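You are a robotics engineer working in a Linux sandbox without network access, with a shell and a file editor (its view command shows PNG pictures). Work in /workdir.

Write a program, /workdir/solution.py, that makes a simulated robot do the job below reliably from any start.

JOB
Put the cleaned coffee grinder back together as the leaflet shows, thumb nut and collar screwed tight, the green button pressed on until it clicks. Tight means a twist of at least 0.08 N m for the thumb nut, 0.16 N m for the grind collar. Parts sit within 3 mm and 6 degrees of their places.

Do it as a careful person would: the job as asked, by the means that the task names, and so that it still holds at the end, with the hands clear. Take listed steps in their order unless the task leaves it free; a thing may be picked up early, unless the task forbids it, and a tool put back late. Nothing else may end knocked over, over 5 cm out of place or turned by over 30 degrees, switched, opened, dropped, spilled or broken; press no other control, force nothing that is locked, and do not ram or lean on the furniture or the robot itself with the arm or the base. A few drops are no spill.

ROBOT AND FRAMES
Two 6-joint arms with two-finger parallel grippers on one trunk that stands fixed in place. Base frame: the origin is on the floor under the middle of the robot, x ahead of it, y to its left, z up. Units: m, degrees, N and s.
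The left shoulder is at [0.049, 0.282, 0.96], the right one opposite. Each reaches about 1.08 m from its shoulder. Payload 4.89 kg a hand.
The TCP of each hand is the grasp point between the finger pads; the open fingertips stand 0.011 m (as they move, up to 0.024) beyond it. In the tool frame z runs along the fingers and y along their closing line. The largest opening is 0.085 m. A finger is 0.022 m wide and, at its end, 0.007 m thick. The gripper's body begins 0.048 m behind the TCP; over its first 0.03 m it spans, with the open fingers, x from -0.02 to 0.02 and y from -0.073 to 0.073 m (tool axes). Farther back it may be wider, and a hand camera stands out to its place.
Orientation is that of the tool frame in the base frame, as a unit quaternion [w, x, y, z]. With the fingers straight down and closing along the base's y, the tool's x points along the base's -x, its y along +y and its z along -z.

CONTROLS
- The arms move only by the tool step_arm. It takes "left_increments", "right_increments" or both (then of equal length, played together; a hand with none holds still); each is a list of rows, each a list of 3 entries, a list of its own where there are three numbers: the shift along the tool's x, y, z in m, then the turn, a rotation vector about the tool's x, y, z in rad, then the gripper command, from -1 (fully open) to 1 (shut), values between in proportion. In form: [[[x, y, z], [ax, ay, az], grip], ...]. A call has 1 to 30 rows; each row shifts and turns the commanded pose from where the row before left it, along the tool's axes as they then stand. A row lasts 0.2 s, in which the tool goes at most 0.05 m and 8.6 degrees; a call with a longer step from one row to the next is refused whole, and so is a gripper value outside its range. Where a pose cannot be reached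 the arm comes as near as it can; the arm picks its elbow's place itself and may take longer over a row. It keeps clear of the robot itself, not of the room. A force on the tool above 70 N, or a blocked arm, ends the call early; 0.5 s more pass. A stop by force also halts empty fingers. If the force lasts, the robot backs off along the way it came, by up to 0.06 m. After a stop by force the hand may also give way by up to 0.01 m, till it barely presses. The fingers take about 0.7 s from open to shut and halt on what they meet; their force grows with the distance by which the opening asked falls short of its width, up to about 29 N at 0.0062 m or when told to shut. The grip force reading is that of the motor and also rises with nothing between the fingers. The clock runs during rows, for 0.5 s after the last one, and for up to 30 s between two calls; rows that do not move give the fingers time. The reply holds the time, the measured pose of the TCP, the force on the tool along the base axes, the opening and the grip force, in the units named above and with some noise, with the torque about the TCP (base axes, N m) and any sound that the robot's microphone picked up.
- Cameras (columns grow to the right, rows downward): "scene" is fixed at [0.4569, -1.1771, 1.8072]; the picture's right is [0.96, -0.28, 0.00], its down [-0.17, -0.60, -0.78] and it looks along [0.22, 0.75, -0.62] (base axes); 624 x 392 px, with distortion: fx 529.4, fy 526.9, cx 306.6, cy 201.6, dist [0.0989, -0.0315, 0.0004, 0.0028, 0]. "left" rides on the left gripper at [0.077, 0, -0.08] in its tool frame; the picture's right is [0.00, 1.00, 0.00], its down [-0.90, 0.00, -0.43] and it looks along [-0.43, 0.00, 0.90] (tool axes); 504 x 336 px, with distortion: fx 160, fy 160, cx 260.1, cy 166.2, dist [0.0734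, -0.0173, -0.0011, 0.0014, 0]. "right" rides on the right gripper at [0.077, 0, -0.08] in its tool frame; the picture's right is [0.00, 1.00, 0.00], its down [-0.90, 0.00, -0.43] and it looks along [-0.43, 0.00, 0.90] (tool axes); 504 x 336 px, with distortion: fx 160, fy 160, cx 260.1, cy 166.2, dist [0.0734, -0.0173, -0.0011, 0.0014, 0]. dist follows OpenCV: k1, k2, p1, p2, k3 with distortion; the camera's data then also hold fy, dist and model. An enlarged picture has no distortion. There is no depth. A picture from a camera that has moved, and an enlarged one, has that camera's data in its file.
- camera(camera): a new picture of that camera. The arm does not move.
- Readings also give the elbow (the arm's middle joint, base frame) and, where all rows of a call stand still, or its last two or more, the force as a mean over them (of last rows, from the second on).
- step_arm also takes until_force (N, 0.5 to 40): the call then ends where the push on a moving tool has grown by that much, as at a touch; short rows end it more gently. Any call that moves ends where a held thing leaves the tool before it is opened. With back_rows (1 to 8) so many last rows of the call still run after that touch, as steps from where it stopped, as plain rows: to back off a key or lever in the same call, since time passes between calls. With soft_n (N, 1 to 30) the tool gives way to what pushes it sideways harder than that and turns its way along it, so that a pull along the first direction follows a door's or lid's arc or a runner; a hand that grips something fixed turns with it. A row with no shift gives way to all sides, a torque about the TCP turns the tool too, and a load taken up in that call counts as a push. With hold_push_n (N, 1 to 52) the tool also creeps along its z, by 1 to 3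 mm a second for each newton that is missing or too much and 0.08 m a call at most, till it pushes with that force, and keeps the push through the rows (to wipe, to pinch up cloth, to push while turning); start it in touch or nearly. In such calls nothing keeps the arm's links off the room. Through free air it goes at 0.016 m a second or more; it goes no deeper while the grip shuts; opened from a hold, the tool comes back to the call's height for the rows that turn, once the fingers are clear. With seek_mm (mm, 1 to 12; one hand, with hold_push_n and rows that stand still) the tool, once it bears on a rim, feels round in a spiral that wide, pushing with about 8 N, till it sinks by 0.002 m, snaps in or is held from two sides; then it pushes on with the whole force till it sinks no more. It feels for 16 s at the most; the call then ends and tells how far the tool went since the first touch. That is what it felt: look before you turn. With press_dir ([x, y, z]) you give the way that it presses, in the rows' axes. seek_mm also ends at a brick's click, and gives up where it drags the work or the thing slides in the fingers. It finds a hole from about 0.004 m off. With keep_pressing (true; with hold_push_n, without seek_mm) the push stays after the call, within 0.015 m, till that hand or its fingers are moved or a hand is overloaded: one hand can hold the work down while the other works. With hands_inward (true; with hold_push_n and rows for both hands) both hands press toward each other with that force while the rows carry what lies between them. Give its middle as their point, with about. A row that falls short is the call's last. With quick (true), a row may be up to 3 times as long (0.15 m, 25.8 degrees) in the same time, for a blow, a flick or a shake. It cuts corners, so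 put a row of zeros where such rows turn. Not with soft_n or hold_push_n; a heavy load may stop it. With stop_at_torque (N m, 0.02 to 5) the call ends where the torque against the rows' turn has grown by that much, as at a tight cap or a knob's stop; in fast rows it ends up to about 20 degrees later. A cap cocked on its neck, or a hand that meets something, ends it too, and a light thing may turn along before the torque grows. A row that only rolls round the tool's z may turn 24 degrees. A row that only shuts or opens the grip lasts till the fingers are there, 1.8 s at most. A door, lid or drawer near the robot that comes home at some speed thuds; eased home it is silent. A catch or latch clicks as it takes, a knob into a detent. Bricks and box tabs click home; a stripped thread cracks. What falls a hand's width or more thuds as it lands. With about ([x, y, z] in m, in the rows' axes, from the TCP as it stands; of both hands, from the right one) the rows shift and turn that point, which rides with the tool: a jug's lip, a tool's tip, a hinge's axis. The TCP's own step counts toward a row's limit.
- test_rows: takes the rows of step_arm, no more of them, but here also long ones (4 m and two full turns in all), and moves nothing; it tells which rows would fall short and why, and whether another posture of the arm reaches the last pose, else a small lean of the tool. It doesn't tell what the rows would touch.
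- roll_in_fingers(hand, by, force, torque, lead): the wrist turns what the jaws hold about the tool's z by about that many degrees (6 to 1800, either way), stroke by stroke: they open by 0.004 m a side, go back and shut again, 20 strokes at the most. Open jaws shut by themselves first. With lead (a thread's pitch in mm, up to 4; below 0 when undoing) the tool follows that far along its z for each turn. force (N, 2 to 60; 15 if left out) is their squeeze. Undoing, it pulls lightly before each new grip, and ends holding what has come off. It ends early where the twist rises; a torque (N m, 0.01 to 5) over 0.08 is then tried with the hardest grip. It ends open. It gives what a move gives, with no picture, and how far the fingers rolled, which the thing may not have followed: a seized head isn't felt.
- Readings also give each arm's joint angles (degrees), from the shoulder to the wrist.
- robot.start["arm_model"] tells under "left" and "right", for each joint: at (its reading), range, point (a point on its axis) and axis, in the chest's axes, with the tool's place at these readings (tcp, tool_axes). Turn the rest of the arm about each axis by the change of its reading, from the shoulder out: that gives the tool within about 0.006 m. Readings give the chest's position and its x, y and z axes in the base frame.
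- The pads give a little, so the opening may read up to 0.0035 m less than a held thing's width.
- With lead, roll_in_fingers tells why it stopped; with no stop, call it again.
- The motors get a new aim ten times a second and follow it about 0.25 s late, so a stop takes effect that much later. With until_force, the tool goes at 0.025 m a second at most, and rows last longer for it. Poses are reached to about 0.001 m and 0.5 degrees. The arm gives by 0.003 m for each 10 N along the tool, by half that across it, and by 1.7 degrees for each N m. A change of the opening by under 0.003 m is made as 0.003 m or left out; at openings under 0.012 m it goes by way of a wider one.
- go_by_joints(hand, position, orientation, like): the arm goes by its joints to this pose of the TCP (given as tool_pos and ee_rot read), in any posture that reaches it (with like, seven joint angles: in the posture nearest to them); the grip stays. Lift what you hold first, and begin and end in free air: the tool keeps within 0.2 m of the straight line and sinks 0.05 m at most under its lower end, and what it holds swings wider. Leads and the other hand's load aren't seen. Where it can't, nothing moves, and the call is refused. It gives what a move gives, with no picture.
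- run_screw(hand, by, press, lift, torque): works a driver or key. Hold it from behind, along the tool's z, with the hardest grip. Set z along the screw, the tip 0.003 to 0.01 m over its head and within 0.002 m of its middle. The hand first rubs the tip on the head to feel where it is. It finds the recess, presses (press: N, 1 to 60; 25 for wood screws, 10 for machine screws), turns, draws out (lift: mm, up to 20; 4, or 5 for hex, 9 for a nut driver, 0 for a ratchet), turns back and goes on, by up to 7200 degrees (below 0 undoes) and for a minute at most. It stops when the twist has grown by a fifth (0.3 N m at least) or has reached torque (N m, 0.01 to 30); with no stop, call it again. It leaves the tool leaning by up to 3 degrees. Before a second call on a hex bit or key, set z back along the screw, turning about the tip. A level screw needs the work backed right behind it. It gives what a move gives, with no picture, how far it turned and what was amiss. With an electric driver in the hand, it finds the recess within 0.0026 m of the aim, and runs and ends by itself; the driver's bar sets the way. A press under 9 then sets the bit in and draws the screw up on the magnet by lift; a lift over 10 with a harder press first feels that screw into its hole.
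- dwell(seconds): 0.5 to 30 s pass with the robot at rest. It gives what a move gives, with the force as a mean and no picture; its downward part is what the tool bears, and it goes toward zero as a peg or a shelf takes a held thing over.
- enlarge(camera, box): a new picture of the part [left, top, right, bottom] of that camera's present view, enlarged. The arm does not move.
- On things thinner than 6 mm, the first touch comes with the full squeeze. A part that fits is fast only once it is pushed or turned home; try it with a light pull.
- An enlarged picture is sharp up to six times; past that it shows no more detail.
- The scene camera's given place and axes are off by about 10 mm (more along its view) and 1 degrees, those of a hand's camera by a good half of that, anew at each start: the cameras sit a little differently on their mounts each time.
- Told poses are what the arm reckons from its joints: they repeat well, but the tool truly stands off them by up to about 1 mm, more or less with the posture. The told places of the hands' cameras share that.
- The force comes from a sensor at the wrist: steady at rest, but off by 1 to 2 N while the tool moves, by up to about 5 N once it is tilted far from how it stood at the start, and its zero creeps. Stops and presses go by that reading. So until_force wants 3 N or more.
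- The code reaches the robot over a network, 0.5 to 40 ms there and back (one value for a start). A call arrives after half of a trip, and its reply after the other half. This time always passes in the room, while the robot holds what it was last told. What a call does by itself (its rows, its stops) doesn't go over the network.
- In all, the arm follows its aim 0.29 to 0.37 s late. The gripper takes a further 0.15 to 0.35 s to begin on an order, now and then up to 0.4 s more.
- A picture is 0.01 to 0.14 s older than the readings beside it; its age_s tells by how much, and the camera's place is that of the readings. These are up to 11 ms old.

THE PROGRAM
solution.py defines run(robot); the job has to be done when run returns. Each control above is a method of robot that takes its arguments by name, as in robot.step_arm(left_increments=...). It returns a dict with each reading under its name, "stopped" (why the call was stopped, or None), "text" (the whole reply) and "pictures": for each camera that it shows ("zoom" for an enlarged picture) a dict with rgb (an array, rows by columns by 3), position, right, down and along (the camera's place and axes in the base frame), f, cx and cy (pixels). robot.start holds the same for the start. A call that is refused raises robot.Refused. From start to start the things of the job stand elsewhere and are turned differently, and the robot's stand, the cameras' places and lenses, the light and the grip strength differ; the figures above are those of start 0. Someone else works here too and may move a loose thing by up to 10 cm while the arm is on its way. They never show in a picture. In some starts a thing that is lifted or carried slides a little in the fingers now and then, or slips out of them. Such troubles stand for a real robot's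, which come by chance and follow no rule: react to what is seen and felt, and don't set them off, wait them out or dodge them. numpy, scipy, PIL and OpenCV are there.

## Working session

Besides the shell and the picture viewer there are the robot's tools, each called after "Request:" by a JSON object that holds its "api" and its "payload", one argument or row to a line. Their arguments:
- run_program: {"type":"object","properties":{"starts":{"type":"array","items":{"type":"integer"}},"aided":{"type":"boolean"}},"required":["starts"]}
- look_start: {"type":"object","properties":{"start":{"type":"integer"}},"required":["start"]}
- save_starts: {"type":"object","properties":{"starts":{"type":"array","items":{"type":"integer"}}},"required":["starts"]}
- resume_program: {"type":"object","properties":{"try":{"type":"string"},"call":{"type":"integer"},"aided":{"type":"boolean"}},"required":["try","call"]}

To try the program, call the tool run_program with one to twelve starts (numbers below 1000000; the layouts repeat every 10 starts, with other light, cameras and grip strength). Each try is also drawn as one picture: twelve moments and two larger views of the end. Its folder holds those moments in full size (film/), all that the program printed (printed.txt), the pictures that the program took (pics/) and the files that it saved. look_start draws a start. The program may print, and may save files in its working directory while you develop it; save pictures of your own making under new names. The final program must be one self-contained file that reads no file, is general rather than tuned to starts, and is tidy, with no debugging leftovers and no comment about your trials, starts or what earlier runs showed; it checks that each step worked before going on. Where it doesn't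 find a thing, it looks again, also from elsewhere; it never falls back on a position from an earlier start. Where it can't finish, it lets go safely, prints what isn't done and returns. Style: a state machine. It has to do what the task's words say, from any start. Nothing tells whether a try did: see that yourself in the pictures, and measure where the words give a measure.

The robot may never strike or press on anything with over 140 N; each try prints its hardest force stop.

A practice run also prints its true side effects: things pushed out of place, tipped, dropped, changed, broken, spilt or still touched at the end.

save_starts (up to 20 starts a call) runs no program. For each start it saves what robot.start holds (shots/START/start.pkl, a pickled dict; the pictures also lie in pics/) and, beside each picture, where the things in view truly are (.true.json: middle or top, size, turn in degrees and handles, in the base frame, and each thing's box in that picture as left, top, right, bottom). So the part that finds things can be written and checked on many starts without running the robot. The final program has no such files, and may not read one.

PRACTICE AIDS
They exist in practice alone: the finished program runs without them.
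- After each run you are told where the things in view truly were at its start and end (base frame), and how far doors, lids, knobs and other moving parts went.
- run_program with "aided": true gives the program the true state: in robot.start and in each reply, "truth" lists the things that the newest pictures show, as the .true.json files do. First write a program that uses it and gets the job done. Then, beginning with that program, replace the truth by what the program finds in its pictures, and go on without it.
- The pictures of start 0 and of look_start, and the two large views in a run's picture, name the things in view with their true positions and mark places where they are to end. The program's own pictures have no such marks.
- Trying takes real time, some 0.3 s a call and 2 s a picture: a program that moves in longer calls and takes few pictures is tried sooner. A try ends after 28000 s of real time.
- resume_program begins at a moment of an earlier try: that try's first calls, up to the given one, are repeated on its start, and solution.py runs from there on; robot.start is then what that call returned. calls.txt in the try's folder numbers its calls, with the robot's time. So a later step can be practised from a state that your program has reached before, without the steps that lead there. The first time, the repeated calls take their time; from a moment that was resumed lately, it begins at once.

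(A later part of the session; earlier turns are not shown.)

Request:
{"api": "run_program", "payload": {
  "starts": [9],
  "aided": true
}}

```text
start 9: the program ran to its end; ended at 67 s after 40 calls; force stops 0; side effects: none; picture: runs/011_start9/film.png
truly, at the start (base frame, m): grinder body middle [0.864, 0.03, 0.917], turned 59.0 degrees; paddle wheel middle [0.645, 0.296, 0.828], turned -55.0 degrees; cone burr middle [0.717, 0.486, 0.831], turned -46.0 degrees; ring burr middle [0.726, 0.236, 0.835], turned 75.0 degrees; gasket middle [0.851, 0.297, 0.827], turned 149.0 degrees; bean hopper middle [0.703, -0.193, 0.864], turned 165.0 degrees; finger guard middle [0.802, 0.373, 0.849], turned 90.0 degrees; hopper lid middle [0.698, -0.476, 0.836], turned -121.0 degrees; grounds cup middle [0.867, 0.196, 0.857], turned 35.0 degrees; thumb nut middle [0.683, -0.318, 0.829], turned -105.0 degrees; grind collar middle [0.956, 0.346, 0.847], turned 174.0 degrees; start button middle [0.661, 0.105, 0.829], turned 74.0 degrees
truly, at the end (base frame, m): grinder body middle [0.798, 0.035, 0.917], turned 20.0 degrees; paddle wheel middle [0.645, 0.296, 0.828], turned -55.0 degrees; cone burr middle [0.717, 0.486, 0.831], turned -46.0 degrees; ring burr middle [0.726, 0.236, 0.835], turned 75.0 degrees; gasket middle [0.851, 0.297, 0.827], turned 149.0 degrees; bean hopper middle [0.703, -0.193, 0.864], turned 165.0 degrees; finger guard middle [0.802, 0.373, 0.849], turned 90.0 degrees; hopper lid middle [0.698, -0.476, 0.836], turned -121.0 degrees; grounds cup middle [0.867, 0.196, 0.857], turned 35.0 degrees; thumb nut middle [0.683, -0.318, 0.829], turned -105.0 degrees; grind collar middle [0.956, 0.346, 0.847], turned 174.0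 degrees; start button middle [0.661, 0.105, 0.829], turned 74.0 degrees; top plan drawer middle [0.719, 0.045, 0.693], slid to 0.0 (shut 0.0, open 0.306); leaflet middle [0.913, -0.313, 0.955], turned -90.0 degrees
truly, parts that move: top plan drawer slides from 0 (shut) to 306 (open) mm: 0 at the start, 0 to 0 on the way, 0 at the end
[0] 0s survey
calibrated True
calibrated True
grinder [0.83 0.05 0.82] -31.243096825292305 0.8342036553524804
0.02 0.0196
0.047 0.0468
0.07 0.0708
grip [  0.15  -1.52 174.81] [ 1.31  1.02 -0.51] [0.1  0.45 0.18] 0.0508 38.7 -121 160.1
lift [  0.15  -1.52 174.91] [ 0.31  0.35 -7.79] [-0.26 -0.11 -0.16] 0.0508 39.1 -121 160.2
lift [  0.18  -1.38 175.01] [ -1.01  -0.71 -15.56] [-0.13  0.25  0.16] 0.0508 38.9 -121 160.2
lift [  0.52  -0.01 176.41] [  0.64   0.44 -22.84] [-0.09  0.13 -0.04] 0.0508 39.4 -122 160.2
lift [ -1.18  -0.1  183.21] [ -2.65   1.52 -18.07] [-0.1   0.04 -0.05] 0.05 35.4 -121 160.0
moved [-48.61   2.12 188.51] [-3.02 -5.79 -9.04] [-0.19  0.08 -0.06] 0.05 35.3 -162 160.0
lower [-48.2    2.02 188.51] [-4.26 -7.   -4.31] [-0.17  0.18 -0.04] 0.05 35.6 -162 159.9
lower [-48.02   1.54 188.21] [-5.36 -7.65 -0.15] [-0.12  0.18 -0.03] 0.05 35.0 -162 159.8
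lower [-48.21   0.49 187.81] [-6.41 -9.09  3.74] [-0.13  0.18 -0.04] 0.05 35.6 -162 159.7
lower [-47.71  -0.14 187.21] [ -7.22 -11.42   7.94] [-0.3   0.2  -0.07] 0.05 35.5 -161 159.7
calls 40 time 66.8 cpu 25
```

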